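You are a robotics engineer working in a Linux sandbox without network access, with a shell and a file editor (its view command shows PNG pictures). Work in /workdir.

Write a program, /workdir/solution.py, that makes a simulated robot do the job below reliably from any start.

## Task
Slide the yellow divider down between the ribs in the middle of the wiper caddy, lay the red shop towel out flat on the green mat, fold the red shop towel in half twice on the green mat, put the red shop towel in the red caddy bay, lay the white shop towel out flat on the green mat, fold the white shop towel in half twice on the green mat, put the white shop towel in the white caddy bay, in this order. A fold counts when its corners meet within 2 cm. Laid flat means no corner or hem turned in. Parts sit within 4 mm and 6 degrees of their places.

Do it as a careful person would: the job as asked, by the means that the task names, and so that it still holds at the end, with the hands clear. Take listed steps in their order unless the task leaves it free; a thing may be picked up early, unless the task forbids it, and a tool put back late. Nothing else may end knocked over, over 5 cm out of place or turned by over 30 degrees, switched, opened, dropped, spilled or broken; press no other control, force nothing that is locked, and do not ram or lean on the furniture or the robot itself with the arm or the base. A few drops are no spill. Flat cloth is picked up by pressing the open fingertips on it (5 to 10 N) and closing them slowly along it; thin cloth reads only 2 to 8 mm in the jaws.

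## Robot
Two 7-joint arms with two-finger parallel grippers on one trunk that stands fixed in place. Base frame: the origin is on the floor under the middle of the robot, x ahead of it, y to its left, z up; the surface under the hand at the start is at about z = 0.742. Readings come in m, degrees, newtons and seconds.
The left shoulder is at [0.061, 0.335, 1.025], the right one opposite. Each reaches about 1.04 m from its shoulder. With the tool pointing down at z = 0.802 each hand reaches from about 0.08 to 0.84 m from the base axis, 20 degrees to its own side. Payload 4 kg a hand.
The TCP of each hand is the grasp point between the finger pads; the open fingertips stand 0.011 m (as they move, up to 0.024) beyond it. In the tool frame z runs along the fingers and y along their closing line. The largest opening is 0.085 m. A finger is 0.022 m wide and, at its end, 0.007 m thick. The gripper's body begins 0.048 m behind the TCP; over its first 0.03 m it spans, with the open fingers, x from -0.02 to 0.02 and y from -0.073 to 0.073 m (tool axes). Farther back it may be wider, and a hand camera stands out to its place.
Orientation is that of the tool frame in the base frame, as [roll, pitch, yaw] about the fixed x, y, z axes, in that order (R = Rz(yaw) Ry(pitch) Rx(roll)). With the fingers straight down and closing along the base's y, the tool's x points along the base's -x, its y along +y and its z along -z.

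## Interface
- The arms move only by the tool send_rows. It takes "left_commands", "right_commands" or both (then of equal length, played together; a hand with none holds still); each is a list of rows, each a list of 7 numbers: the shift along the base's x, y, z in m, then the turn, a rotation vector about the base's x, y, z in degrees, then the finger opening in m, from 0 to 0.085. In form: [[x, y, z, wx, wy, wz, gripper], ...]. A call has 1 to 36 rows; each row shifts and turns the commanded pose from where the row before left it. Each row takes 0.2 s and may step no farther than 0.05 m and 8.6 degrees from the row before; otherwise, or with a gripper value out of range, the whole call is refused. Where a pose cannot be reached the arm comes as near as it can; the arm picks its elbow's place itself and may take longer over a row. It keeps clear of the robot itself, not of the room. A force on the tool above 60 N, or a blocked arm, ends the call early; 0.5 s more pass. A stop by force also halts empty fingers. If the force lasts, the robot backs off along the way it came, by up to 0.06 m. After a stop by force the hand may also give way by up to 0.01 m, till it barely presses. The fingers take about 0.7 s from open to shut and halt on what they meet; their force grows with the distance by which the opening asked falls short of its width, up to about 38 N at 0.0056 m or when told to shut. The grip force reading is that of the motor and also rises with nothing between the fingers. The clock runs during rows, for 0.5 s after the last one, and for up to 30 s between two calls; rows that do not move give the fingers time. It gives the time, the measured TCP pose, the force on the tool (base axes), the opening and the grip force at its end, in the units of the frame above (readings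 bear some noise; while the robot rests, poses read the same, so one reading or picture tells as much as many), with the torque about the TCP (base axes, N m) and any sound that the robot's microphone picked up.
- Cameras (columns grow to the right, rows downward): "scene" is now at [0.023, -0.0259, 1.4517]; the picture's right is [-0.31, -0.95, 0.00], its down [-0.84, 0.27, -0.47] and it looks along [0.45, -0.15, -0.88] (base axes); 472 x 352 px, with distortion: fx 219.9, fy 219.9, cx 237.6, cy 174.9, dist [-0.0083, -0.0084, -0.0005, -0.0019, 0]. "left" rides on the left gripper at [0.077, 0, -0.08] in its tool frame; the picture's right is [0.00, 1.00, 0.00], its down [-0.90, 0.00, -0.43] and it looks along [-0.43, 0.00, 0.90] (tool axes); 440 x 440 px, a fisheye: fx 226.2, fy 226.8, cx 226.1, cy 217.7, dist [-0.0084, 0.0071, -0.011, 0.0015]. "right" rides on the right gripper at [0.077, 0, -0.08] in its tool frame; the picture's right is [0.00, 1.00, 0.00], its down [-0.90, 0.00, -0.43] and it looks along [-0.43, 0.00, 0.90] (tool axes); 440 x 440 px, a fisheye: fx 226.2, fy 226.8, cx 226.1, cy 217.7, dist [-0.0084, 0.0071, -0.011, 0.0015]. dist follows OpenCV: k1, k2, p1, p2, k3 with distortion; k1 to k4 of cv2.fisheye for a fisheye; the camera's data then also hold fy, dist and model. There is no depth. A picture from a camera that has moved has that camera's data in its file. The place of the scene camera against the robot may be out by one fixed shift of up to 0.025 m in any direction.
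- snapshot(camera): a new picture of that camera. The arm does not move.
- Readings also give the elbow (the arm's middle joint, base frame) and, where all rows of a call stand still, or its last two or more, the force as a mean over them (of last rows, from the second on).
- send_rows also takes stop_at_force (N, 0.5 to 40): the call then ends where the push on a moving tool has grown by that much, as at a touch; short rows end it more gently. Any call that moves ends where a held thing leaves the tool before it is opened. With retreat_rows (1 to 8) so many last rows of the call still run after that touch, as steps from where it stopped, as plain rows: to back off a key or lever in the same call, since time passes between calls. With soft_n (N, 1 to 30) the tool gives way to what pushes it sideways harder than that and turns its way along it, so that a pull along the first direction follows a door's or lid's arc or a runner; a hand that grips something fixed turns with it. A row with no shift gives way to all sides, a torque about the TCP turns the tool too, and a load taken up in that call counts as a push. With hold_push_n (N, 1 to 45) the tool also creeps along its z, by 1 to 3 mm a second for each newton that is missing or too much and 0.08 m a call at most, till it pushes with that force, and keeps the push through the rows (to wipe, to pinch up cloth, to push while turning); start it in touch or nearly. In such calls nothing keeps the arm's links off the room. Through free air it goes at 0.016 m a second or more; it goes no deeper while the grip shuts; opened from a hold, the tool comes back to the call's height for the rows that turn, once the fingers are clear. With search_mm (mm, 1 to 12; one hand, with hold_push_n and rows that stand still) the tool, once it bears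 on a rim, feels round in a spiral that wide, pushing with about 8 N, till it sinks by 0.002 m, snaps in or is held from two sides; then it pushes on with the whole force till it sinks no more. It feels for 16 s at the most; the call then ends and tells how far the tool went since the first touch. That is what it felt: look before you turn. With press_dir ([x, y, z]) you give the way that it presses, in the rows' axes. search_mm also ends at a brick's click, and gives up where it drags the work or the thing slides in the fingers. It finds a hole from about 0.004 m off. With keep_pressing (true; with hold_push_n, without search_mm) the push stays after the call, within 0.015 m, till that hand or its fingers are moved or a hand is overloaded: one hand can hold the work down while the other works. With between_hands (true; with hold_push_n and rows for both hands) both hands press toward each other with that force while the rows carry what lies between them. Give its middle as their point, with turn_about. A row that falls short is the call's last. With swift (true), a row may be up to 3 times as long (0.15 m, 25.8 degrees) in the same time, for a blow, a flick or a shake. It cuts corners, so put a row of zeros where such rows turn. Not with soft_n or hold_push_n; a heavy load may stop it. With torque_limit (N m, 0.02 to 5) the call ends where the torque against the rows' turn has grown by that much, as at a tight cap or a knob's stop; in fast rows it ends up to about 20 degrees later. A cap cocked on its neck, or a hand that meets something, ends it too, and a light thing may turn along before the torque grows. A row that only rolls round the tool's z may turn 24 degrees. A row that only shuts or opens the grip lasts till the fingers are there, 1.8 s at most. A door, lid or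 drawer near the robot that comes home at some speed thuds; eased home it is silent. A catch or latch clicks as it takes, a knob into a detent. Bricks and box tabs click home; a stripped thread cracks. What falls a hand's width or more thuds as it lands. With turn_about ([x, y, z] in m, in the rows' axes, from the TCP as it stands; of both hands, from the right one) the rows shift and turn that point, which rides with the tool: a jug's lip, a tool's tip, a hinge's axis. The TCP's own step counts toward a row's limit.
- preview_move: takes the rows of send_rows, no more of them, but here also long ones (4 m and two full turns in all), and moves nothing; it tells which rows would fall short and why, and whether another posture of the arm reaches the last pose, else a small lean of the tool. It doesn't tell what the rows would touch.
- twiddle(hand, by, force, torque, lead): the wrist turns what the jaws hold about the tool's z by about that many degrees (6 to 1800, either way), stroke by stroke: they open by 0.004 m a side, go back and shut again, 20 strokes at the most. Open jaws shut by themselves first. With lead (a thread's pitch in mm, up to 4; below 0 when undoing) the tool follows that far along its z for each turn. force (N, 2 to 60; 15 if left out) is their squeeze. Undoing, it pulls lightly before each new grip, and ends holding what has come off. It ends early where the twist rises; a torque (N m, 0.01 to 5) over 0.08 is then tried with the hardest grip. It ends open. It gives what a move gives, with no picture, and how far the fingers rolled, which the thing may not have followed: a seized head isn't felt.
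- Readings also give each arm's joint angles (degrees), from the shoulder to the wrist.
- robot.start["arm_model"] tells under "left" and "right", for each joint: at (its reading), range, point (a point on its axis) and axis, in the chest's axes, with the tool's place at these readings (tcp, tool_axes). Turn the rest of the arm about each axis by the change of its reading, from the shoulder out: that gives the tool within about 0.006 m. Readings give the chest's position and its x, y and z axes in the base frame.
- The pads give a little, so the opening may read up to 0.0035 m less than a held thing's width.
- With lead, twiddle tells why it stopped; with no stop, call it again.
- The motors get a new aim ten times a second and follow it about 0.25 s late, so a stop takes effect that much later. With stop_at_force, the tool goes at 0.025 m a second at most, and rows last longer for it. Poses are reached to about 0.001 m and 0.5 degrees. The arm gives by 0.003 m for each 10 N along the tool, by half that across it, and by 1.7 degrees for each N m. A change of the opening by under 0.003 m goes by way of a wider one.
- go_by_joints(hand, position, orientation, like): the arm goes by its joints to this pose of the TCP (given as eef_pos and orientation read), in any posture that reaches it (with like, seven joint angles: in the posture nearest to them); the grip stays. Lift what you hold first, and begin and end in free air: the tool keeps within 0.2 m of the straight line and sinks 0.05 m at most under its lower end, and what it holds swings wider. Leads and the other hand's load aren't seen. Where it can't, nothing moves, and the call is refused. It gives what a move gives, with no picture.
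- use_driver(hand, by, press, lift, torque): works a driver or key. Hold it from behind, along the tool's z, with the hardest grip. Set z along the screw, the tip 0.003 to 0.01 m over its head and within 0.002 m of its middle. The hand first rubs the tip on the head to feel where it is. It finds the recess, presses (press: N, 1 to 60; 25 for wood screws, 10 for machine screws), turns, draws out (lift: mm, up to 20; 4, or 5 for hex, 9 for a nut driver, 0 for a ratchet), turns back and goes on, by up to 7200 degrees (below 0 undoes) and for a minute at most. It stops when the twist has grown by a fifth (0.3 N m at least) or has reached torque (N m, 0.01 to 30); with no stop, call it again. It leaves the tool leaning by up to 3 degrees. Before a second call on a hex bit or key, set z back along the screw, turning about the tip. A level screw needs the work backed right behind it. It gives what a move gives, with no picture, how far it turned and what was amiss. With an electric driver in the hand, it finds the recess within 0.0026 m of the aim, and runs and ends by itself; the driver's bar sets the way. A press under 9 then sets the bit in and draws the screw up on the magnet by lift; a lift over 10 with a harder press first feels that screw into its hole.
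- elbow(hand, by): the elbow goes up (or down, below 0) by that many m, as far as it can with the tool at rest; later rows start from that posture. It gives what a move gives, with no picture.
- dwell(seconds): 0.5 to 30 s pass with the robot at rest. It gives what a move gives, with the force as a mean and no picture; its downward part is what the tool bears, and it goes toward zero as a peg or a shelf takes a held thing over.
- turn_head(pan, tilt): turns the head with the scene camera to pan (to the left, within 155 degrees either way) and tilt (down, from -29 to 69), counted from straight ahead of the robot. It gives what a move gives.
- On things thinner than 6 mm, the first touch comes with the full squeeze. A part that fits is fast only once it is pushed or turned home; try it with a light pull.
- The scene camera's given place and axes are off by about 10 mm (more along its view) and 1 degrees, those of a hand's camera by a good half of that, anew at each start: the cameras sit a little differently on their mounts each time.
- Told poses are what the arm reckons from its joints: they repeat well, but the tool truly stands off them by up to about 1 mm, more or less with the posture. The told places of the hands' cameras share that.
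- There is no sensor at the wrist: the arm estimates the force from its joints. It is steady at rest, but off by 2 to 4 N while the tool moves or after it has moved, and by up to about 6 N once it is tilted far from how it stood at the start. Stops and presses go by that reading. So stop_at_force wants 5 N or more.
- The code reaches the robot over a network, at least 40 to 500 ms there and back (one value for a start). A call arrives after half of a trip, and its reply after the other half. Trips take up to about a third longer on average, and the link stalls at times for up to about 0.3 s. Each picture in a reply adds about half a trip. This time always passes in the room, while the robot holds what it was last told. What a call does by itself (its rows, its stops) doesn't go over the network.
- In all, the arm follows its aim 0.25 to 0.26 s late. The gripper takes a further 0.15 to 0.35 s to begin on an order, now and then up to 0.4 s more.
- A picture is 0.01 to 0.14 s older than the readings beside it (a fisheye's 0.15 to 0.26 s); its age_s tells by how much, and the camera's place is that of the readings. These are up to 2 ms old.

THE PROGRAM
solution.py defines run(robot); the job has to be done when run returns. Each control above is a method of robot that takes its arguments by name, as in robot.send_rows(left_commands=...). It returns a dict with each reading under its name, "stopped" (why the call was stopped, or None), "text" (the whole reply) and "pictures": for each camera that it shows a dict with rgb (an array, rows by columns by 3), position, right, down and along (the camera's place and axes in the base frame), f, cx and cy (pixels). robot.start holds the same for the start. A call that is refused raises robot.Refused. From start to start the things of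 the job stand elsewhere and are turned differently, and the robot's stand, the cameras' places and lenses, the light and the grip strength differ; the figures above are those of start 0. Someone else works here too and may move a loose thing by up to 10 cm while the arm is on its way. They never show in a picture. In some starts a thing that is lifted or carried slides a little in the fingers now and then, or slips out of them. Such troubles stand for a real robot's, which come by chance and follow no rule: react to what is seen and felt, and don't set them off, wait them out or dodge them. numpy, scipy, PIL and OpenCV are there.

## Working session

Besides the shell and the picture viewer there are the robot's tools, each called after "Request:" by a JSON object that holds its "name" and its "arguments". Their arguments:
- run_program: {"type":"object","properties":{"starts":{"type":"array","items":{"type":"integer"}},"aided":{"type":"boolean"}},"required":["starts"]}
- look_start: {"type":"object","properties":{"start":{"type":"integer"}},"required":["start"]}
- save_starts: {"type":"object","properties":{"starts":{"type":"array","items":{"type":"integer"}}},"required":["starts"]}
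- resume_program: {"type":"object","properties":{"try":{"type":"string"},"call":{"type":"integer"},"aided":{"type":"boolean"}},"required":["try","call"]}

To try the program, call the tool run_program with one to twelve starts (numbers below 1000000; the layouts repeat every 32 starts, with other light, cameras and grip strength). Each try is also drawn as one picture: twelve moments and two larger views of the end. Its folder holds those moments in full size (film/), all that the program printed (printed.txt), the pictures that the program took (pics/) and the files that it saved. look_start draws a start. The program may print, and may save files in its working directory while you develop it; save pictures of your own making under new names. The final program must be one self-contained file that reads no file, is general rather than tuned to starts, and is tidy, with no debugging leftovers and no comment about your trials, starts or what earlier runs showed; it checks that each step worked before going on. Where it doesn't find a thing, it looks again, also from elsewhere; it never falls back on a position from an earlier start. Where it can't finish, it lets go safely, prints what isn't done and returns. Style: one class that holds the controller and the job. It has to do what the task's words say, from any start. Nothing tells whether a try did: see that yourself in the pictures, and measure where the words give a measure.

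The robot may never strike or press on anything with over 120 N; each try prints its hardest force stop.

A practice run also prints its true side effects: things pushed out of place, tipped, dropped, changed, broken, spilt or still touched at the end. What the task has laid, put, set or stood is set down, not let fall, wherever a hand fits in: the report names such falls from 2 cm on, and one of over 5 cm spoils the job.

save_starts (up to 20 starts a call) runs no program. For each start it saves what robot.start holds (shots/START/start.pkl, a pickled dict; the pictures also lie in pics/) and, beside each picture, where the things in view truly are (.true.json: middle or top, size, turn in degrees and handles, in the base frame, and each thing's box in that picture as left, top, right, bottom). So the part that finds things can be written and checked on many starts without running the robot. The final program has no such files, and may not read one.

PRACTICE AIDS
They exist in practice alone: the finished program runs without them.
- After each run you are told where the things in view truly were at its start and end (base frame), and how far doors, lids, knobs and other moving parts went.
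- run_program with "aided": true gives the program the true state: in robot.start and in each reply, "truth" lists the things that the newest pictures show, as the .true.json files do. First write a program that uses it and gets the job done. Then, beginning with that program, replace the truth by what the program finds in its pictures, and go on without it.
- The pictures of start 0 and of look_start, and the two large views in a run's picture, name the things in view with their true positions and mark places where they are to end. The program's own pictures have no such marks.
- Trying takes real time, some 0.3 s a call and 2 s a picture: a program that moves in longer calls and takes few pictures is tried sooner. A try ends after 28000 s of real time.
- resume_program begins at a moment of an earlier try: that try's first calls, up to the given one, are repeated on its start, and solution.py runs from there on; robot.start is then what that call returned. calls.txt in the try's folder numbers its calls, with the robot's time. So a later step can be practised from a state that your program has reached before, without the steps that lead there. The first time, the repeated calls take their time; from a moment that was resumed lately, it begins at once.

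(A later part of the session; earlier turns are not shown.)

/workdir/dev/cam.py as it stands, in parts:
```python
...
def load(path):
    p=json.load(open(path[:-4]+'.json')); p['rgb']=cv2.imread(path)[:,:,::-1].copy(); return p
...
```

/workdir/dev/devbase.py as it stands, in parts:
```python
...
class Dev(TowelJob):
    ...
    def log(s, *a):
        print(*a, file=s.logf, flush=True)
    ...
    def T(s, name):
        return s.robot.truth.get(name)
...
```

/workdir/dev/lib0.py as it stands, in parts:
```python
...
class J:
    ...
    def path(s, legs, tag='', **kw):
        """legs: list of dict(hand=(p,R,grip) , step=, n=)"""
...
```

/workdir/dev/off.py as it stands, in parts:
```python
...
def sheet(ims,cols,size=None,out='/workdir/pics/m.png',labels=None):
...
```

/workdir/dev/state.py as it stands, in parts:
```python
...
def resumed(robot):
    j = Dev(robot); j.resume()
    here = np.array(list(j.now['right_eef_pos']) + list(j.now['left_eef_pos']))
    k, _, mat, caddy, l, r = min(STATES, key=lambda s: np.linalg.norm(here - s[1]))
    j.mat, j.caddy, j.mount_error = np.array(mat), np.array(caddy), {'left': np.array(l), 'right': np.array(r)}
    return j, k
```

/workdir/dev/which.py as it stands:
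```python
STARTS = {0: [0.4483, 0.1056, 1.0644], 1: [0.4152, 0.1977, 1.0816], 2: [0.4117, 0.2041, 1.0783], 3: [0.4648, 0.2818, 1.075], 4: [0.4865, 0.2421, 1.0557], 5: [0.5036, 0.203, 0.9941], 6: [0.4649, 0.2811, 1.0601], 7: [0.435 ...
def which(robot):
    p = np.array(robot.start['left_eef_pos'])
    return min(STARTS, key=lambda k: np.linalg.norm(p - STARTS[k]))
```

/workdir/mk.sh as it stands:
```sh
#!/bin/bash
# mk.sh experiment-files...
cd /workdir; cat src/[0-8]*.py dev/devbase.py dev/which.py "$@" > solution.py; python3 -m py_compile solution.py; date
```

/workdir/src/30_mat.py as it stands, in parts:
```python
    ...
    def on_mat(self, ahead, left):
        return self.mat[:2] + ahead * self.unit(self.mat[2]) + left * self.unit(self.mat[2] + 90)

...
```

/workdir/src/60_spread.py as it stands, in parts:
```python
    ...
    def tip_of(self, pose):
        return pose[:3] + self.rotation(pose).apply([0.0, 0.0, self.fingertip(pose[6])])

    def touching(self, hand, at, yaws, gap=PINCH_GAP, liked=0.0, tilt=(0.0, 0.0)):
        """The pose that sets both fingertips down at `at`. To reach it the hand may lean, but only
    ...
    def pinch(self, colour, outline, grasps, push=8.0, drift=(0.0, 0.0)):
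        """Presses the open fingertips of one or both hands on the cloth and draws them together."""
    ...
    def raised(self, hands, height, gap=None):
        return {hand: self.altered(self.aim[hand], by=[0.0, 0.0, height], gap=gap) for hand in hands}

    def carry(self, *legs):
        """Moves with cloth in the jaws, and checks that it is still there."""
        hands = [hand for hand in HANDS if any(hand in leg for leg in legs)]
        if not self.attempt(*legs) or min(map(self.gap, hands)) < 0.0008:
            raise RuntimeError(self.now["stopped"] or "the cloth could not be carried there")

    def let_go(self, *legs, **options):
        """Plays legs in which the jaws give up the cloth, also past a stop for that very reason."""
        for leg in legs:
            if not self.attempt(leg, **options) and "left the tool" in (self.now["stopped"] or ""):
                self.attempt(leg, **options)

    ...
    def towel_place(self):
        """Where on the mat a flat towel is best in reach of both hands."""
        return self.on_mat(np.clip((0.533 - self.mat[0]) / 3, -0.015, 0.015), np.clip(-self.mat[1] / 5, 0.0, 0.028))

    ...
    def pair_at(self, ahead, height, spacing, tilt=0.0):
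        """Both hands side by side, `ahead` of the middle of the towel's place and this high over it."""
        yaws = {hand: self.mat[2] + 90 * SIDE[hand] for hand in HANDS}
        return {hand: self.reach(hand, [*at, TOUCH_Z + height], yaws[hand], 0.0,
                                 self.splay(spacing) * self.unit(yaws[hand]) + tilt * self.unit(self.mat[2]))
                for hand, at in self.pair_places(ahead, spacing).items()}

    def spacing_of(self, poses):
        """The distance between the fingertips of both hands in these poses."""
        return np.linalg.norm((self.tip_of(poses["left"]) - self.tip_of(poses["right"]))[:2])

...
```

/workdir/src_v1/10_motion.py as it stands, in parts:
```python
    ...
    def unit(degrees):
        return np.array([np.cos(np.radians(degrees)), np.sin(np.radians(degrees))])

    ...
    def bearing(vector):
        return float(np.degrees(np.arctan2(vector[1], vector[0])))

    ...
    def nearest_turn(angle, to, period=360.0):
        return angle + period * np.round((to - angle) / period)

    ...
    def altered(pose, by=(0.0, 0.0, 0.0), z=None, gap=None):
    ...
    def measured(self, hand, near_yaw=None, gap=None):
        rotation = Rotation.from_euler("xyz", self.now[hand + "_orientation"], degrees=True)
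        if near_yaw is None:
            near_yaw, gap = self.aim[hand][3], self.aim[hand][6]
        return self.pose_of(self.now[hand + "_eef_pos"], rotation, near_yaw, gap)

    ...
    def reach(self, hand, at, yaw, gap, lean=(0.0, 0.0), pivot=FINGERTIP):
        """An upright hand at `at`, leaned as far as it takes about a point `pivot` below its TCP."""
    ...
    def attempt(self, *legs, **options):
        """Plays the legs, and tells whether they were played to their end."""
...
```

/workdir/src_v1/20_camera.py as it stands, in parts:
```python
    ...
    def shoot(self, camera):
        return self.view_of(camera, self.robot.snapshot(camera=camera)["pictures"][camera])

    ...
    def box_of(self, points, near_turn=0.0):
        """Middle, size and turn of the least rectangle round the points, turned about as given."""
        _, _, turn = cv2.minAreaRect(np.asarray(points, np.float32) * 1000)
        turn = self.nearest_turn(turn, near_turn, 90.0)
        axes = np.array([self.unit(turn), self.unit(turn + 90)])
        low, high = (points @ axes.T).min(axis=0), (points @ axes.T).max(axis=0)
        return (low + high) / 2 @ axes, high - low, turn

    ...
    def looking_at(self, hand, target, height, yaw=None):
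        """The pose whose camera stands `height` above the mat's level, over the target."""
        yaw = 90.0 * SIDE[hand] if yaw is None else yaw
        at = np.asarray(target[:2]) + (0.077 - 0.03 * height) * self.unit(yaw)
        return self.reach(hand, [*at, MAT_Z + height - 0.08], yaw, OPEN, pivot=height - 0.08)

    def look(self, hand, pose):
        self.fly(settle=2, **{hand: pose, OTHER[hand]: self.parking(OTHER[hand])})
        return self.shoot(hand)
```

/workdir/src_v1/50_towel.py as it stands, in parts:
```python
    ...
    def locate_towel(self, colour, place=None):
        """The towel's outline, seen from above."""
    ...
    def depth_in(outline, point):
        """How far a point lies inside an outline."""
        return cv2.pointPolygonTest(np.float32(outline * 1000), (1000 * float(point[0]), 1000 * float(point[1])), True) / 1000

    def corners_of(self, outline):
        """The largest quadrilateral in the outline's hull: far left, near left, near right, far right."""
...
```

```bash
cd /workdir; cat dev/state.py | cut -c1-250; cat > dev/f2lib.py <<'E'

def truth(j, colour, tag, cam='scene'):
    if cam == 'scene': j.robot.snapshot(camera='scene')
    else: j.shoot(cam)
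    t = j.T(colour + ' shop towel'); c = np.array(t['own_corners'])
    d = sorted(1000 * np.linalg.norm(a - b) for a, b in itertools.combinations(c, 2))
    tip = j.tip_of(j.measured('right'))
    j.log('   PHASE', tag, 'max %.0f' % d[-1], 'rel tip', ' '.join(str((1000 * (p - [tip[0], tip[1], MAT_Z])).round().astype(int)) for p in c), 'tipz %.0f' % (1000 * (tip[2] - MAT_Z)), 'top', t['top_z'], 'open', t['lies_open'])
    return c

def fold2(j, colour, outline, gap=0.07, push=20.0, shift=(0.0, 0.0), tilt=35.0, end_h=0.008, place=None, pull=0.0):
    h = 'right'
    c = j.corners_of(outline)
    along = j.bearing(c[0] + c[1] - c[2] - c[3])
    at = j.box_of(outline)[0] + shift[0] * j.unit(along - 90) + shift[1] * j.unit(along)
    grasp = j.touching(h, at, [along - 90], gap)
    j.pinch(colour, outline, {h: grasp}, push)
    truth(j, colour, 'pinched', h)
    j.let_go({**j.raised([h], 0.003), 'rows': 2})
    drop = (TOWEL_SIDE - gap) / 2
    heading = j.mat[2] - 90
    place = (j.on_mat(0.0, 0.0) if place is None else place) + (0.075 - gap / 2) * j.unit(heading)
    def pose(ahead, height, lean=0.0, gap=0.0):
        return {h: j.reach(h, [*(place + ahead * j.unit(heading)), TOUCH_Z + height], j.mat[2], gap, lean * j.unit(heading))}
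    j.carry({**j.raised([h], drop + 0.03), 'step': 0.015}, {'rows': 2})
    truth(j, colour, 'lifted', h)
    j.carry({**pose(-drop - 0.022, drop + 0.03), 'step': 0.02}, {'rows': 3})
    truth(j, colour, 'hanging', h)
    j.carry({**pose(-drop - 0.012 - pull, drop + 0.002), 'step': 0.02}, {**pose(-drop / 2 - pull, drop / 2 + 0.01, tilt / 2), 'step': 0.015})
    truth(j, colour, 'half', h)
    j.carry({**pose(-0.015, 0.025, tilt), 'step': 0.015}, {**pose(0.0, end_h, tilt), 'step': 0.01})
    truth(j, colour, 'laid', h)
    j.let_go({**pose(0.0, end_h + 0.003, tilt, 0.022), 'rows': 3, 'ramp': True})
    truth(j, colour, 'opened', h)
    j.let_go({**pose(0.045 * np.sin(np.radians(tilt + 10)), end_h + 0.003 + 0.045 * np.cos(np.radians(tilt + 10)), tilt, 0.022), 'step': 0.01})
    truth(j, colour, 'withdrawn', h)

def stow2(j, colour, outline, gap=0.045, beyond=0.008, push=12.0, tilt=30.0, end_tilt=15.0, over=0.055, aside=0.0):
    h = 'right'
    _, _, near, far = j.corners_of(outline)
    outward = j.bearing(far - near) - 90
    fold = (near + far) / 2 + aside * j.unit(outward + 90)
    at = fold + (j.depth_in(outline, fold) + beyond - gap / 2) * j.unit(outward)
    grasp = j.touching(h, at, [outward + 90], gap, tilt=3.0 * j.unit(outward))
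    j.pinch(colour, outline, {h: grasp}, push, -(gap / 2 - 0.003) * j.unit(outward))
    truth(j, colour, 'taken', h)
    heading = j.nearest_turn(j.caddy[2], -90.0, 90)
    bay = j.caddy[:2] + BAY_OFFSET * (1 if colour == 'red' else -1) * j.unit(j.caddy[2])
    def pose(ahead, height, lean=0.0, gap=0.0):
        return {h: j.reach(h, [*(bay + ahead * j.unit(heading)), TOUCH_Z + height], heading + 90, gap, lean * j.unit(heading))}
    here = j.tip_of(j.aim[h])[:2]
    first = j.reach(h, [*(here + 0.02 * j.unit(outward)), TOUCH_Z + 0.012], j.aim[h][3], 0.0, tilt * j.unit(outward))
    j.carry({h: first, 'step': 0.01}, {**pose(-0.17, 0.015, tilt), 'step': 0.015})
    truth(j, colour, 'lined', h)
    j.carry({**pose(-0.145, over, tilt), 'step': 0.015}, {**pose(-0.08, over, tilt), 'step': 0.015})
    truth(j, colour, 'over', h)
    j.carry({**pose(0.0, over - 0.01, tilt), 'step': 0.015})
    truth(j, colour, 'middle', h)
    end = 0.085 - gap + beyond
    j.carry({**pose(end, 0.02, end_tilt), 'step': 0.01}, {**pose(end + 0.005, 0.008, end_tilt), 'step': 0.01})
    truth(j, colour, 'laid', h)
    j.let_go({**pose(end + 0.005, 0.01, end_tilt, 0.022), 'rows': 3, 'ramp': True})
    truth(j, colour, 'opened', h)
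    j.let_go({**pose(end + 0.025, 0.06, end_tilt, 0.022), 'step': 0.01})
    j.look(h, j.looking_at(h, bay, 0.25))
    truth(j, colour, 'stowed')
E
cat > dev/e16.py <<'E'

def run(robot):
    j, k = resumed(robot)
    colour = 'red'
    try:
        o = j.locate_towel(colour, j.towel_place())
        fold2(j, colour, o, place=j.on_mat(0.06, 0.02))
        o = j.locate_towel(colour, j.on_mat(0.06, 0.02))
        truth(j, colour, 'folded')
        stow2(j, colour, o)
    except Exception:
        j.log(traceback.format_exc())
E
./mk.sh dev/state.py dev/f2lib.py dev/e16.py; cat tv.py
```

```text
STATES = []
STATES.append((23, [0.4989, -0.2282, 1.041, 0.4521, 0.5494, 1.0107], [0.48284, -0.19073, -0.06237], [0.51993, -0.52552, 0.003], [-0.00922, -0.00692, -0.00866, 0.00464, -0.00641, -0.01072], [0.00128, 0.00397, 0.00229, 0.00677, 0.00336, -0.00251]))
STATES.append((4, [0.5673, -0.0982, 1.0424, 0.4497, 0.5507, 1.0122], [0.58247, -0.03951, 0.07117], [0.62041, -0.3742, 0.11021], [0.00483, 0.00146, -0.0045, 0.00326, 0.00209, -0.0146], [0.00048, -0.00453, -0.00298, 0.01244, 0.00214, -0.00648]))
STATES.append((9, [0.5308, -0.0985, 1.0423, 0.4502, 0.5492, 1.013], [0.53094, -0.04042, 0.0923], [0.56899, -0.37505, 0.09177], [0.00036, -0.00421, 0.00713, 0.00123, -0.00564, 0.00085], [0.00582, 0.00129, 0.00052, -0.0057, 0.00631, 0.008]))
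def resumed(robot):
    j = Dev(robot); j.resume()
    here = np.array(list(j.now['right_eef_pos']) + list(j.now['left_eef_pos']))
    k, _, mat, caddy, l, r = min(STATES, key=lambda s: np.linalg.norm(here - s[1]))
    j.mat, j.caddy, j.mount_error = np.array(mat), np.array(caddy), {'left': np.array(l), 'right': np.array(r)}
    return j, k
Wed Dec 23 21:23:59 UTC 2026
# tv.py run pattern cols size starts... : top views of the mat from the saved looks
import sys; sys.path.insert(0,'/workdir/dev')
from off import *
run,pat,cols,size=sys.argv[1],sys.argv[2],int(sys.argv[3]),int(sys.argv[4])
ims=[];lab=[]
for s in sys.argv[5:]:
    s,_,sl=s.partition(':'); sl=slice(*[int(x) if x else None for x in sl.split(':')]) if sl else slice(None)
    fs=[f for f in sorted(glob.glob(f'/workdir/runs/{run}_start{s}/v*{pat}*.pkl')) if int(f.split('/v')[-1][:4])>22]
    for f in fs[sl]:
        j,v=loadv(f); rgb,seen,pl=j.top_view(v,j.mat,0.21,MAT_Z+0.002,0.42/size)
        ims.append((rgb*v['table']/130*1.15)[::-1,::-1]); lab.append(s+' '+f.split('/v')[-1][:4])
sheet(ims,cols,labels=lab)
```

Request:
{"name": "resume_program", "arguments": {"try": "015_start4", "call": 78, "aided": true}}

```text
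start 4: the program ran to its end; ended at 267 s after 42 calls; force stops 0; side effects: none; picture: runs/026_start4/film.png
truly, at the start (base frame, m): yellow divider middle [0.815, 0.009, 0.774], turned -98.0 degrees; red shop towel middle [0.533, 0.296, 0.754], its own corners [[0.451, 0.35, 0.746], [0.485, 0.269, 0.767], [0.636, 0.248, 0.741], [0.58, 0.389, 0.741]], 27% lying open; green mat top [0.583, -0.04, 0.742], turned -90.0 degrees; red caddy bay top [0.72, -0.375, 0.744], turned -90.0 degrees; white shop towel middle [0.774, 0.31, 0.751], its own corners [[0.729, 0.191, 0.741], [0.869, 0.242, 0.741], [0.842, 0.403, 0.741], [0.716, 0.372, 0.759]], 33% lying open; white caddy bay top [0.52, -0.375, 0.744], turned -90.0 degrees; wiper caddy middle [0.62, -0.375, 0.762], turned -90.0 degrees
truly, at the end (base frame, m): yellow divider middle [0.815, 0.009, 0.774], turned -98.0 degrees; red shop towel middle [0.719, -0.377, 0.751], its own corners [[0.639, -0.315, 0.746], [0.655, -0.303, 0.745], [0.647, -0.302, 0.745], [0.654, -0.305, 0.746]], 26% lying open; green mat top [0.583, -0.04, 0.742], turned -90.0 degrees; red caddy bay top [0.72, -0.375, 0.744], turned -90.0 degrees; white shop towel middle [0.774, 0.31, 0.751], its own corners [[0.729, 0.191, 0.741], [0.869, 0.242, 0.741], [0.842, 0.403, 0.741], [0.716, 0.372, 0.759]], 33% lying open; white caddy bay top [0.52, -0.375, 0.744], turned -90.0 degrees; wiper caddy middle [0.62, -0.375, 0.762], turned -90.0 degrees
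```

```bash
cd /workdir; cut -c1-230 runs/026_start4/log.txt | grep -v shoot; cat dev/off.py; cat > hv.py <<'E'
# hv.py run_dir pattern cols [crop] : contact sheet of the saved hand views
import sys; sys.path.insert(0,'/workdir/dev')
from off import *
d,pat,cols=sys.argv[1],sys.argv[2],int(sys.argv[3])
ims=[];lab=[]
for f in sorted(glob.glob(f'/workdir/runs/{d}/v*.pkl')):
    if not any(p in f for p in pat.split(',')): continue
    v=pickle.load(open(f,'rb')); im=np.asarray(v['rgb'])
    if 'look' in f: im=cv2.resize(im[0:300,70:370],(380,380),interpolation=cv2.INTER_CUBIC)
    else: im=im[60:440,30:410]
    ims.append(im); lab.append(f.split('/v')[-1][:4])
sheet(ims,cols,labels=lab)
E
python3 hv.py 026_start4 truth,look 4
```

```text
[1] t=205.1 fly<look | l3 [0.4504, 0.5498, 1.012] F=[-1.0, 1.4, 0.2] gap=85.2 g=0.0 j7=113 | r3 [0.5675, -0.0971, 1.0418] F=[-0.7, 0.8, 0.6] gap=84.8 g=0.1 j7=58
   TRUTH seen red [[0.488, 0.111, 0.744], [0.526, -0.186, 0.746], [0.518, -0.187, 0.743], [0.495, 0.112, 0.743]] open 0.52 top 0.759
[3] t=209.0 fly<pinch | l15 [0.4504, 0.5498, 1.012] F=[-0.3, 1.0, -0.5] gap=85.2 g=0.1 j7=113 | r15 [0.5741, -0.0346, 0.82] F=[-0.2, -0.2, 0.0] gap=69.9 g=0.0 j7=134
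[5] t=211.0 pinch<fold2 | r6 [0.5748, -0.0348, 0.7599] F=[-0.5, -0.8, 1.7] gap=69.9 g=0.5 j7=133
[6] t=218.2 squeeze<pinch | r27 [0.5783, -0.0299, 0.7677] F=[-1.9, 2.2, 20.8] gap=2.3 g=37.4 j7=133
   PHASE pinched max 239 rel tip [-92 106   1] [ -52 -122    3] [ -62 -127    1] [-86 111   1] tipz 2 top 0.777 open 0.42
[8] t=219.3 let_go<fold2 | r2 [0.5781, -0.0304, 0.7677] F=[-1.1, 2.6, 16.5] gap=2.3 g=36.9 j7=132
[9] t=222.3 carry<fold2 | r12 [0.5748, -0.0348, 0.9002] F=[-0.5, 0.3, 0.6] gap=2.3 g=36.5 j7=137
   PHASE lifted max 43 rel tip [-75  -6  17] [-54 -44  18] [-64 -47  17] [-67 -11  14] tipz 134 top 0.903 open 0.09
[11] t=225.1 carry<fold2 | r10 [0.641, 0.0758, 0.9132] F=[-0.5, 0.5, 0.1] gap=2.3 g=36.6 j7=138
   PHASE hanging max 28 rel tip [-68  -8  26] [-55 -33  28] [-67 -34  26] [-61 -13  24] tipz 147 top 0.917 open 0.08
[13] t=227.8 carry<fold2 | r9 [0.642, -0.0091, 0.8342] F=[-0.1, 0.3, -0.6] gap=2.3 g=37.1 j7=143
   PHASE half max 51 rel tip [-80  86   1] [-58  40   1] [-69  41   1] [-66  70   0] tipz 69 top 0.837 open 0.2
[15] t=230.1 carry<fold2 | r8 [0.6422, -0.0725, 0.7725] F=[0.7, 0.5, 1.2] gap=2.3 g=36.7 j7=159
   PHASE laid max 28 rel tip [-80 111   1] [-57  95   1] [-73 106   1] [-69 114   1] tipz 11 top 0.775 open 0.23
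[17] t=231.5 let_go<fold2 | r3 [0.6428, -0.0729, 0.7757] F=[0.1, -0.1, 0.3] gap=21.6 g=0.1 j7=159
   PHASE opened max 29 rel tip [-82 112   1] [-58  95   1] [-74 107   1] [-71 115   1] tipz 14 top 0.776 open 0.25
[19] t=233.2 let_go<fold2 | r5 [0.6424, -0.1051, 0.8077] F=[-0.9, 0.0, -0.2] gap=21.6 g=0.0 j7=161
   PHASE withdrawn max 29 rel tip [-81 145   1] [-57 128   1] [-73 140   1] [-70 148   1] tipz 46 top 0.776 open 0.25
[21] t=238.0 fly<look | l20 [0.4499, 0.5499, 1.012] F=[-2.0, 0.8, -2.1] gap=85.2 g=0.2 j7=113 | r20 [0.6419, -0.0854, 1.0413] F=[-0.3, -1.1, 0.7] gap=85.2 g=0.1 j7=62
   TRUTH seen red [[0.561, 0.053, 0.743], [0.585, 0.036, 0.743], [0.569, 0.048, 0.743], [0.572, 0.056, 0.743]] open 0.25 top 0.776
   PHASE folded max 29 rel tip [-81 138   1] [-57 121   1] [-73 133   1] [-70 141   1] tipz 288 top 0.776 open 0.25
[24] t=242.2 fly<pinch | l16 [0.4499, 0.5498, 1.0119] F=[-0.9, 1.9, -0.6] gap=85.2 g=0.1 j7=113 | r16 [0.6445, -0.075, 0.8259] F=[-0.6, 0.2, 0.4] gap=45.2 g=0.0 j7=148
[26] t=244.2 pinch<stow2 | r6 [0.6454, -0.0753, 0.7658] F=[0.0, 1.2, 1.2] gap=45.2 g=0.6 j7=147
[27] t=248.8 squeeze<pinch | r20 [0.6455, -0.0578, 0.7679] F=[-0.1, -3.7, 11.6] gap=2.3 g=37.0 j7=146
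   PHASE taken max 27 rel tip [-86 105   1] [-61  94   1] [-76 108   1] [-73 112   1] tipz 2 top 0.774 open 0.22
[29] t=252.3 carry<stow2 | r14 [0.7194, -0.217, 0.776] F=[-0.1, -0.3, -1.1] gap=2.3 g=36.5 j7=172
   PHASE lined max 27 rel tip [-82 111   1] [-55 110   1] [-69 121   1] [-69 119   2] tipz 13 top 0.778 open 0.23
[31] t=254.8 carry<stow2 | r9 [0.721, -0.3059, 0.8206] F=[-0.1, 0.1, -0.8] gap=2.3 g=37.1 j7=175
   PHASE over max 30 rel tip [-82  95   1] [-52  96   1] [-68 107   1] [-67 104   2] tipz 58 top 0.821 open 0.21
[33] t=256.8 carry<stow2 | r6 [0.7206, -0.3855, 0.8103] F=[0.9, 0.1, -0.6] gap=2.3 g=37.1 j7=175
   PHASE middle max 18 rel tip [-83  88  10] [-69  97  15] [-76  97  19] [-69  95  18] tipz 47 top 0.81 open 0.2
[35] t=258.9 carry<stow2 | r7 [0.7211, -0.4322, 0.7766] F=[0.4, -0.3, 0.5] gap=2.3 g=36.9 j7=173
   PHASE laid max 20 rel tip [-82 110   5] [-66 122   3] [-74 124   3] [-67 120   4] tipz 11 top 0.782 open 0.25
[37] t=261.1 let_go<stow2 | r3 [0.7208, -0.4324, 0.7787] F=[0.6, -0.1, -0.2] gap=22.0 g=0.0 j7=173
   PHASE opened max 20 rel tip [-82 111   4] [-66 123   3] [-74 124   3] [-67 121   4] tipz 14 top 0.782 open 0.25
[39] t=263.0 let_go<stow2 | r6 [0.7206, -0.4523, 0.8278] F=[0.1, 0.9, -0.6] gap=22.0 g=0.0 j7=176
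[40] t=267.0 fly<look | l17 [0.4499, 0.5498, 1.0119] F=[-0.9, 1.1, -1.2] gap=85.2 g=0.1 j7=113 | r17 [0.721, -0.443, 0.9123] F=[-0.7, -0.1, 0.1] gap=85.2 g=0.1 j7=80
   PHASE stowed max 20 rel tip [-82 128   4] [-66 140   3] [-74 141   3] [-67 138   4] tipz 159 top 0.782 open 0.26
"""Offline access to the job class."""
import glob, pickle, sys, numpy as np, cv2
np.set_printoptions(precision=4, suppress=True, linewidth=200)
ns={}
exec(compile(''.join(open(f).read() for f in sorted(glob.glob('/workdir/src/[0-8]*.py'))),'src','exec'),ns)
globals().update({k:v for k,v in ns.items() if not k.startswith('__')})
class R: pass
def job(start=0):
    r=R(); r.start=pickle.load(open(f'/workdir/shots/{start}/start.pkl','rb')); return TowelJob(r)
def loadv(path):
    d=pickle.load(open(path,'rb')); j=job(); j.mount_error=dict(d['mount']); j.mat=d['mat']; j.caddy=d['caddy']; j.now=d['now']; j.aim=d['aim']
    return j,j.view_of(d['camera'],d)
def sheet(ims,cols,size=None,out='/workdir/pics/m.png',labels=None):
    ims=[np.clip(i,0,255).astype(np.uint8) for i in ims]
    if size: ims=[cv2.resize(i,(size,int(size*i.shape[0]/i.shape[1])),interpolation=cv2.INTER_AREA if i.shape[1]>size else cv2.INTER_CUBIC) for i in ims]
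    h=max(i.shape[0] for i in ims); w=max(i.shape[1] for i in ims)
    W=np.zeros((h*((len(ims)+cols-1)//cols),w*cols,3),np.uint8)
    for k,i in enumerate(ims):
        i=np.ascontiguousarray(i)
        if labels: cv2.putText(i,str(labels[k]),(2,12),0,0.42,(255,255,0),1,cv2.LINE_AA)
        W[h*(k//cols):h*(k//cols)+i.shape[0],w*(k%cols):w*(k%cols)+i.shape[1]]=i
    cv2.imwrite(out,W[:,:,::-1])
```

View /workdir/pics/m.png

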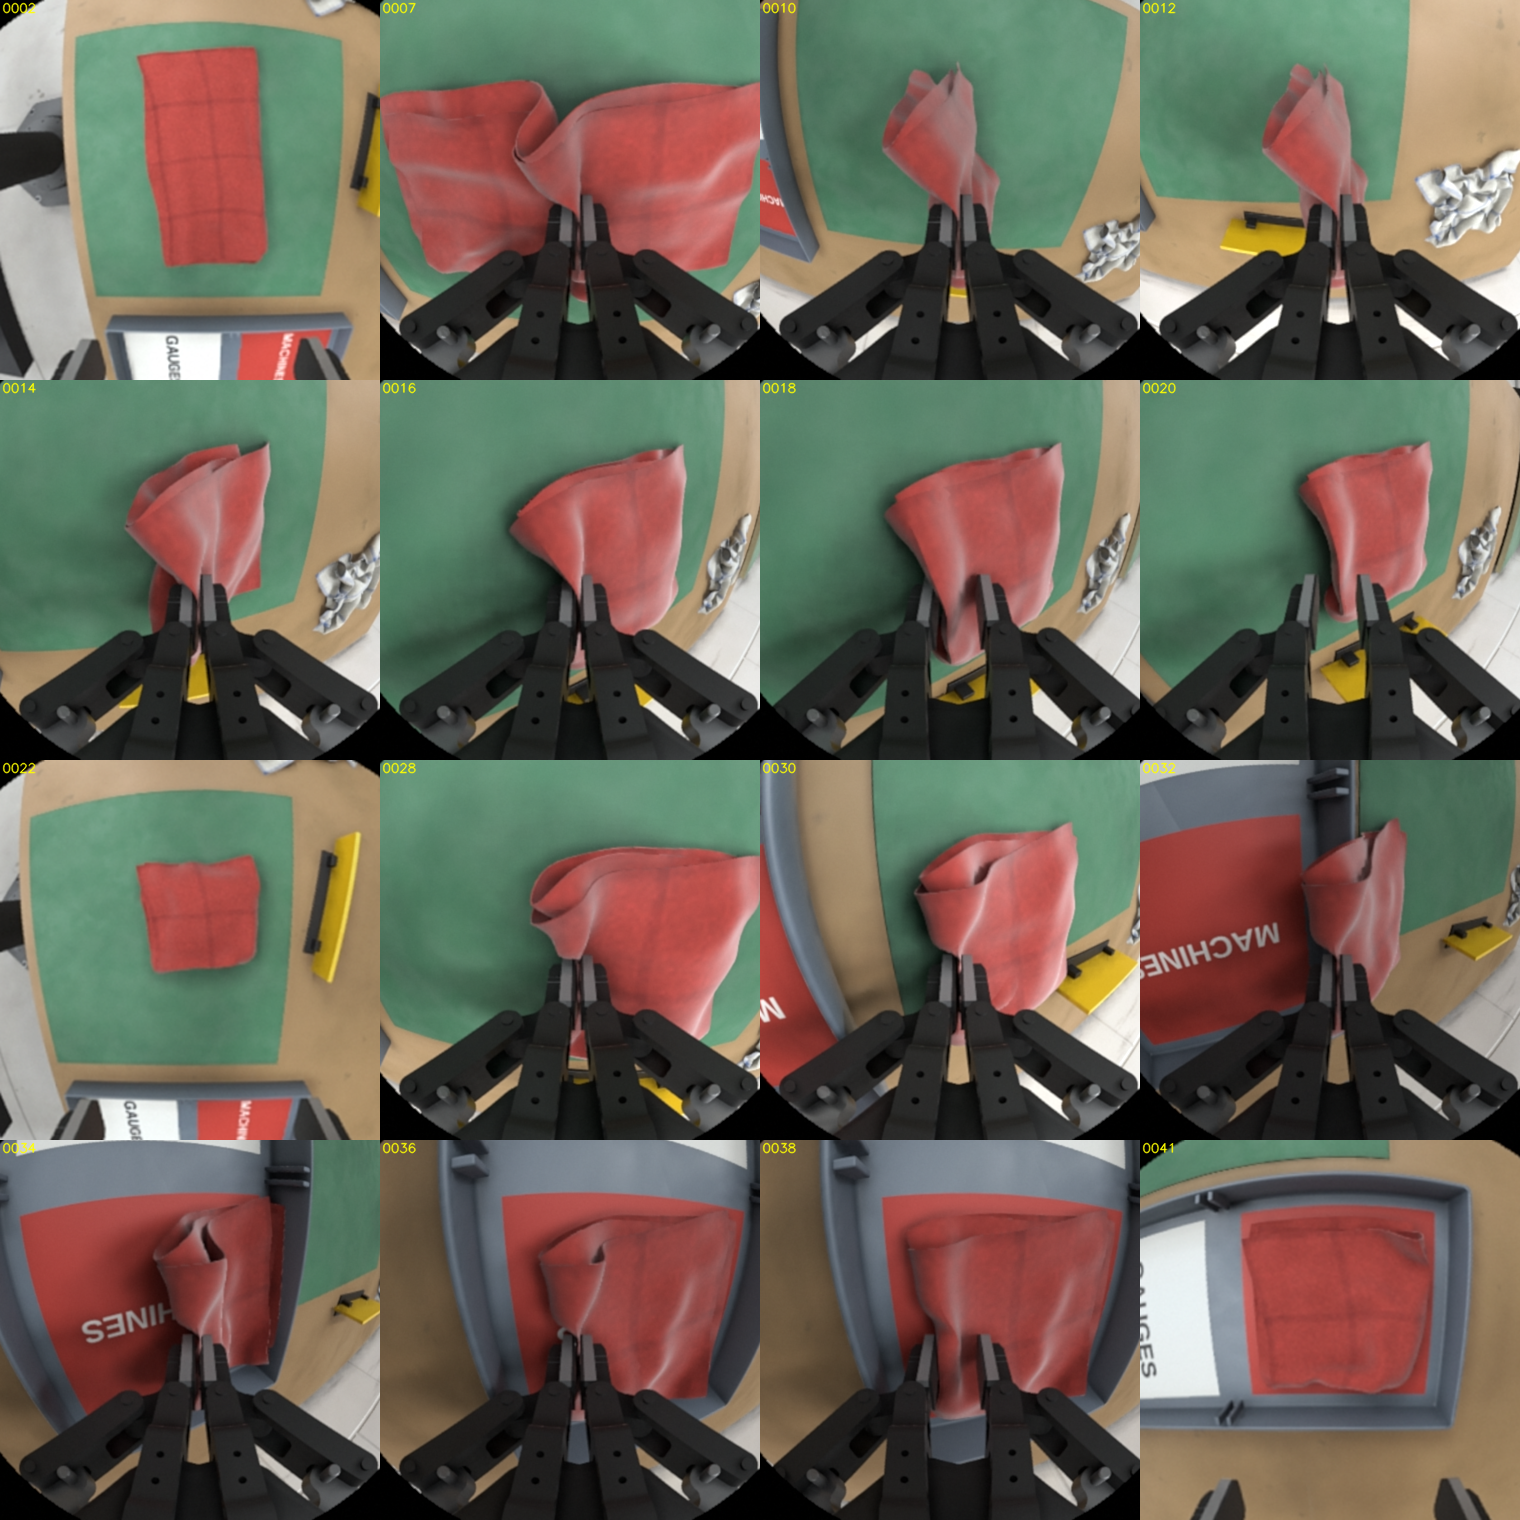

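```bash
cd /workdir; cat st.py; grep -n "TRUTH" runs/015_start2/log.txt | head -8; grep -n "^\[9[0-3]\]" runs/015_start2/log.txt | cut -c1-220; ls runs/015_start2 | grep v009
```

```text
# st.py run start call : writes dev/state.py with what the program knew at that call
import sys,glob,pickle,numpy as np
out='\n\nSTATES = []\n'
for a in sys.argv[1:]:
    run,s,call=a.split(':')
    fs=[f for f in sorted(glob.glob(f'/workdir/runs/{run}_start{s}/v*.pkl')) if int(f.split('/v')[-1][:4])<=int(call)+1]
    d=pickle.load(open(fs[-1],'rb'))
    L=lambda x: None if x is None else np.round(x,5).tolist()
    out+=f"STATES.append(({s}, {d['now']['right_eef_pos']+d['now']['left_eef_pos']}, {L(d['mat'])}, {L(d['caddy'])}, {L(d['mount']['left'])}, {L(d['mount']['right'])}))\n"
out+='''def resumed(robot):
    j = Dev(robot); j.resume()
    here = np.array(list(j.now['right_eef_pos']) + list(j.now['left_eef_pos']))
    k, _, mat, caddy, l, r = min(STATES, key=lambda s: np.linalg.norm(here - s[1]))
    j.mat, j.caddy, j.mount_error = np.array(mat), np.array(caddy), {'left': np.array(l), 'right': np.array(r)}
    return j, k
'''
open('/workdir/dev/state.py','w').write(out)
25:   TRUTH seen red [[0.45, 0.425, 0.747], [0.475, 0.34, 0.766], [0.622, 0.301, 0.741], [0.58, 0.447, 0.741]] open 0.27 top 0.783
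36:   TRUTH seen red [[0.586, 0.102, 0.754], [0.557, -0.042, 0.746], [0.687, -0.168, 0.749], [0.738, 0.067, 0.748]] open 0.54 top 0.783
50:   TRUTH seen red [[0.415, 0.116, 0.743], [0.401, -0.172, 0.748], [0.669, -0.184, 0.746], [0.71, 0.101, 0.744]] open 0.98 top 0.758
64:   TRUTH seen red [[0.484, 0.118, 0.743], [0.429, -0.174, 0.743], [0.723, -0.174, 0.743], [0.724, 0.114, 0.744]] open 0.93 top 0.757
79:   TRUTH seen red [[0.418, 0.107, 0.743], [0.432, -0.187, 0.744], [0.718, -0.172, 0.743], [0.709, 0.118, 0.744]] open 0.99 top 0.753
93:   TRUTH seen red [[0.483, 0.121, 0.743], [0.431, -0.17, 0.743], [0.722, -0.175, 0.743], [0.723, 0.115, 0.744]] open 0.93 top 0.757
107:   TRUTH seen red [[0.418, 0.103, 0.743], [0.435, -0.191, 0.745], [0.724, -0.182, 0.743], [0.712, 0.112, 0.744]] open 0.99 top 0.749
109:   TRUTH flat red [[0.418, 0.103, 0.743], [0.435, -0.191, 0.745], [0.724, -0.182, 0.743], [0.712, 0.112, 0.744]] open 0.99 top 0.749
104:[90] t=236.3 let_go<hang_and_lay | l3 [0.6871, 0.097, 0.792] F=[-0.5, 1.8, -2.4] gap=45.2 g=0.0 j7=64 | r3 [0.6881, -0.1624, 0.7916] F=[-1.3, 0.1, -3.9] gap=44.8 g=0.0 j7=67
105:[91] t=240.2 fly<look | l17 [0.4507, 0.5497, 1.0135] F=[-0.1, 0.4, -2.7] gap=85.1 g=0.1 j7=114 | r17 [0.5673, -0.0988, 1.0392] F=[0.5, -0.7, -2.4] gap=84.8 g=0.0 j7=58
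106:[92] shoot right look
110:[93] t=244.1 fly<pinch | l15 [0.5644, 0.0874, 0.8294] F=[-0.3, -0.5, -1.9] gap=45.2 g=0.1 j7=51 | r15 [0.5774, -0.1741, 0.8297] F=[-0.7, -1.3, -2.1] gap=44.8 g=0.1 j7=64
v0092_right_look.pkl
v0094_left_still_there.pkl
v0098_scene_hook.pkl
```

```bash
cd /workdir; python3 st.py 015:2:91 015:4:78; cat >> dev/f2lib.py <<'E'

def truth1(j, colour, tag, cam='scene'):
    if cam == 'scene': j.robot.snapshot(camera='scene')
    else: j.shoot(cam)
    t = j.T(colour + ' shop towel'); c = np.array(t['own_corners'])
    out = ''
    for h in HANDS:
        tip = j.tip_of(j.measured(h))
        mine = [p for p in c if (p[1] - c[:, 1].mean()) * SIDE[h] > 0]
        out += f' | {h[0]} ' + ' '.join(str((1000 * (p - [tip[0], tip[1], MAT_Z])).round().astype(int)) for p in mine) + ' d=%.0f z=%.0f' % (1000 * np.linalg.norm(mine[0] - mine[-1]), 1000 * (tip[2] - MAT_Z))
    j.log('   PHASE', tag, out, 'spacing %.0f' % (1000 * j.spacing_of({h: j.measured(h) for h in HANDS})), 'top', t['top_z'])
    return c

def fold1(j, colour, outline, gap=0.045, push=10.0, inset=0.014, tilt=30.0, end_h=0.005, stretch=0.0, way=-1, pull=0.0, cam='scene'):
    corners = j.corners_of(outline)
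    ends = (corners[0] + corners[1]) / 2, (corners[3] + corners[2]) / 2
    along = j.bearing(ends[0] - ends[1])
    grasps = {}
    for hand, end in zip(HANDS, ends):
        at = end + (j.depth_in(outline, end) - inset) * SIDE[hand] * j.unit(along)
        grasps[hand] = j.touching(hand, at, [along - 90 + 90 * SIDE[hand]], gap)
    spacing = j.spacing_of(grasps)
    j.pinch(colour, outline, grasps, push)
    truth1(j, colour, 'pinched', cam)
    drop = (TOWEL_SIDE - gap) / 2
    base = 0.575 - j.towel_place()[0] + way * (0.075 - gap / 2)
    def pose(ahead, height, lean=0.0, gap=0.0):
        return {h: j.altered(p, gap=gap) for h, p in j.pair_at(base + way * ahead, height, spacing, way * lean).items()}
    j.carry({**j.raised(HANDS, 0.08), 'step': 0.02}, {**pose(-drop - 0.022, drop + 0.025), 'step': 0.02}, {'rows': 3})
    truth1(j, colour, 'hanging', cam)
    if stretch:
        spacing += stretch
        j.attempt({**pose(-drop - 0.022, drop + 0.025), 'step': 0.002}, stop_at_force=6)
        spacing = j.spacing_of(j.aim) - 0.002
        truth1(j, colour, 'stretched', cam)
    j.carry({**pose(-drop - 0.012 - pull, drop + 0.002), 'step': 0.02}, {**pose(-drop / 2 - pull, drop / 2 + 0.01, tilt / 2), 'step': 0.015})
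    truth1(j, colour, 'half', cam)
    j.carry({**pose(-0.015, 0.025, tilt), 'step': 0.015}, {**pose(0.0, end_h, tilt), 'step': 0.01})
    truth1(j, colour, 'laid', cam)
    j.let_go({**pose(0.0, end_h + 0.003, tilt, 0.02), 'rows': 3, 'ramp': True},
             {**pose(0.04 * np.sin(np.radians(tilt + 10)), end_h + 0.003 + 0.04 * np.cos(np.radians(tilt + 10)), tilt, 0.02), 'step': 0.01})
    truth1(j, colour, 'withdrawn', cam)
E
cat > dev/e17.py <<'E'

def run(robot):
    j, k = resumed(robot)
    colour = 'red'
    try:
        o = j.locate_towel(colour, j.towel_place())
        j.log(j.corners_of(o))
        fold1(j, colour, o, stretch=0.012, cam='right')
        o = j.locate_towel(colour, j.towel_place())
    except Exception:
        j.log(traceback.format_exc())
E
./mk.sh dev/state.py dev/f2lib.py dev/e17.py
```

```text
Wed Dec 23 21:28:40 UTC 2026
```

Request:
{"name": "resume_program", "arguments": {"try": "015_start2", "call": 91, "aided": true}}

```text
start 2: the program ran to its end; ended at 284 s after 21 calls; force stops 0; side effects: none; picture: runs/027_start2/film.png
truly, at the start (base frame, m): yellow divider middle [0.848, -0.038, 0.774], turned -89.0 degrees; red shop towel middle [0.525, 0.362, 0.754], its own corners [[0.45, 0.425, 0.747], [0.475, 0.34, 0.766], [0.622, 0.301, 0.741], [0.58, 0.447, 0.741]], 27% lying open; green mat top [0.583, -0.04, 0.742], turned -90.0 degrees; red caddy bay top [0.72, -0.375, 0.744], turned -90.0 degrees; white shop towel middle [0.758, 0.326, 0.751], its own corners [[0.697, 0.214, 0.742], [0.844, 0.247, 0.741], [0.828, 0.402, 0.74], [0.708, 0.394, 0.759]], 33% lying open; white caddy bay top [0.52, -0.375, 0.744], turned -90.0 degrees; wiper caddy middle [0.62, -0.375, 0.762], turned -90.0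 degrees
truly, at the end (base frame, m): yellow divider middle [0.848, -0.038, 0.774], turned -89.0 degrees; red shop towel middle [0.582, -0.034, 0.744], its own corners [[0.645, 0.122, 0.743], [0.655, -0.175, 0.743], [0.651, -0.182, 0.743], [0.652, 0.111, 0.745]], 51% lying open; green mat top [0.583, -0.04, 0.742], turned -90.0 degrees; red caddy bay top [0.72, -0.375, 0.744], turned -90.0 degrees; white shop towel middle [0.758, 0.326, 0.751], its own corners [[0.701, 0.207, 0.741], [0.844, 0.247, 0.741], [0.828, 0.402, 0.74], [0.707, 0.394, 0.76]], 34% lying open; white caddy bay top [0.52, -0.375, 0.744], turned -90.0 degrees; wiper caddy middle [0.62, -0.375, 0.762], turned -90.0 degrees; divider rest middle [0.848, -0.038, 0.751], turned -89.0 degrees
```

```bash
cd /workdir; cut -c1-230 runs/027_start2/log.txt | grep -v shoot; python3 hv.py 027_start2 truth,look 4
```

```text
[1] t=241.4 fly<look | l3 [0.4498, 0.5502, 1.0117] F=[0.2, -0.3, -2.0] gap=85.1 g=0.1 j7=115 | r3 [0.5684, -0.0979, 1.0419] F=[-0.7, -0.7, -3.1] gap=84.8 g=0.0 j7=58
   TRUTH seen red [[0.418, 0.103, 0.743], [0.435, -0.191, 0.745], [0.724, -0.182, 0.743], [0.712, 0.112, 0.744]] open 0.99 top 0.749
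[[ 0.7089  0.1105]
 [ 0.4195  0.0995]
 [ 0.4356 -0.1892]
 [ 0.7217 -0.1812]]
[3] t=245.3 fly<pinch | l15 [0.5653, 0.0915, 0.825] F=[-1.9, 0.3, -2.3] gap=45.2 g=0.1 j7=53 | r15 [0.5776, -0.1735, 0.8261] F=[-0.2, 0.2, -4.1] gap=44.8 g=0.0 j7=64
[5] t=247.2 pinch<fold1 | l6 [0.5655, 0.0911, 0.7662] F=[-1.2, 0.4, 0.5] gap=45.2 g=0.2 j7=52 | r6 [0.5776, -0.1735, 0.7656] F=[0.7, -1.7, -2.6] gap=44.8 g=0.1 j7=62
[6] t=264.7 squeeze<pinch | l20 [0.5673, 0.0901, 0.7684] F=[0.6, 0.6, 10.8] gap=2.0 g=41.8 j7=51 | r20 [0.5808, -0.1721, 0.7675] F=[-0.8, -0.5, 9.3] gap=2.3 g=11.7 j7=62
[7] t=266.8 squeeze<pinch | r4 [0.5799, -0.1724, 0.7675] F=[1.0, -1.3, 9.2] gap=1.6 g=42.7 j7=62
   PHASE pinched  | l [-122   23    1] [127  24   2] d=249 z=2 | r [-127  -14    2] [131 -10   1] d=258 z=2 spacing 263 top 0.769
[9] t=270.3 carry<fold1 | l14 [0.6709, 0.1007, 0.9162] F=[0.2, 0.9, -1.2] gap=1.6 g=42.2 j7=64 | r14 [0.6704, -0.1643, 0.9133] F=[-1.1, 0.4, -1.5] gap=1.6 g=41.8 j7=68
   PHASE hanging  | l [ 3 27 24] [12 15 20] d=16 z=150 | r [-5 -4 15] [  1 -15  16] d=13 z=147 spacing 265 top 0.903
[11] t=271.9 fold1<run | l5 [0.6704, 0.1051, 0.9209] F=[-0.4, -3.7, -1.4] gap=1.6 g=41.6 j7=64 | r5 [0.6723, -0.1691, 0.9216] F=[-0.8, 2.2, -4.2] gap=1.6 g=42.0 j7=68
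   PHASE stretched  | l [ 0 20 31] [ 9  8 24] d=17 z=155 | r [-6 -2 23] [  2 -10  28] d=12 z=156 spacing 274 top 0.91
[13] t=274.4 carry<fold1 | l9 [0.5792, 0.1053, 0.8427] F=[-0.8, -3.0, -2.0] gap=1.6 g=41.3 j7=46 | r9 [0.5806, -0.1687, 0.843] F=[0.9, 1.0, -3.1] gap=1.6 g=41.5 j7=52
   PHASE half  | l [71 20  1] [82  7  3] d=17 z=78 | r [71 -5  1] [74 -9  1] d=5 z=78 spacing 273 top 0.832
[15] t=276.9 carry<fold1 | l9 [0.5107, 0.1045, 0.7726] F=[1.3, -4.4, -3.0] gap=2.0 g=41.7 j7=18 | r9 [0.5116, -0.1698, 0.7702] F=[0.7, 4.1, -2.1] gap=1.6 g=41.6 j7=30
   PHASE laid  | l [121  22   1] [129  11   3] d=14 z=10 | r [131  -2   1] [128  -7   1] d=6 z=7 spacing 274 top 0.761
[17] t=278.6 let_go<fold1 | l3 [0.5107, 0.1059, 0.7743] F=[0.6, -0.8, -4.4] gap=19.6 g=0.0 j7=18 | r3 [0.5114, -0.1713, 0.7726] F=[-1.7, 1.0, -3.1] gap=19.6 g=0.1 j7=30
[18] t=280.0 let_go<fold1 | l4 [0.4843, 0.1066, 0.8055] F=[0.3, -1.4, -3.0] gap=19.6 g=0.0 j7=18 | r4 [0.4852, -0.1712, 0.8038] F=[-0.6, 0.1, -1.5] gap=19.6 g=0.1 j7=31
   PHASE withdrawn  | l [149  16   1] [156   5   3] d=13 z=43 | r [158  -4   1] [154 -11   1] d=8 z=41 spacing 277 top 0.759
[20] t=284.0 fly<look | l16 [0.4497, 0.5504, 1.0129] F=[-0.5, 0.6, -1.6] gap=85.1 g=0.0 j7=120 | r16 [0.5676, -0.0985, 1.0415] F=[-0.6, 0.6, -3.8] gap=85.1 g=0.0 j7=64
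   TRUTH seen red [[0.645, 0.122, 0.743], [0.655, -0.175, 0.743], [0.651, -0.182, 0.743], [0.652, 0.111, 0.745]] open 0.51 top 0.759
```

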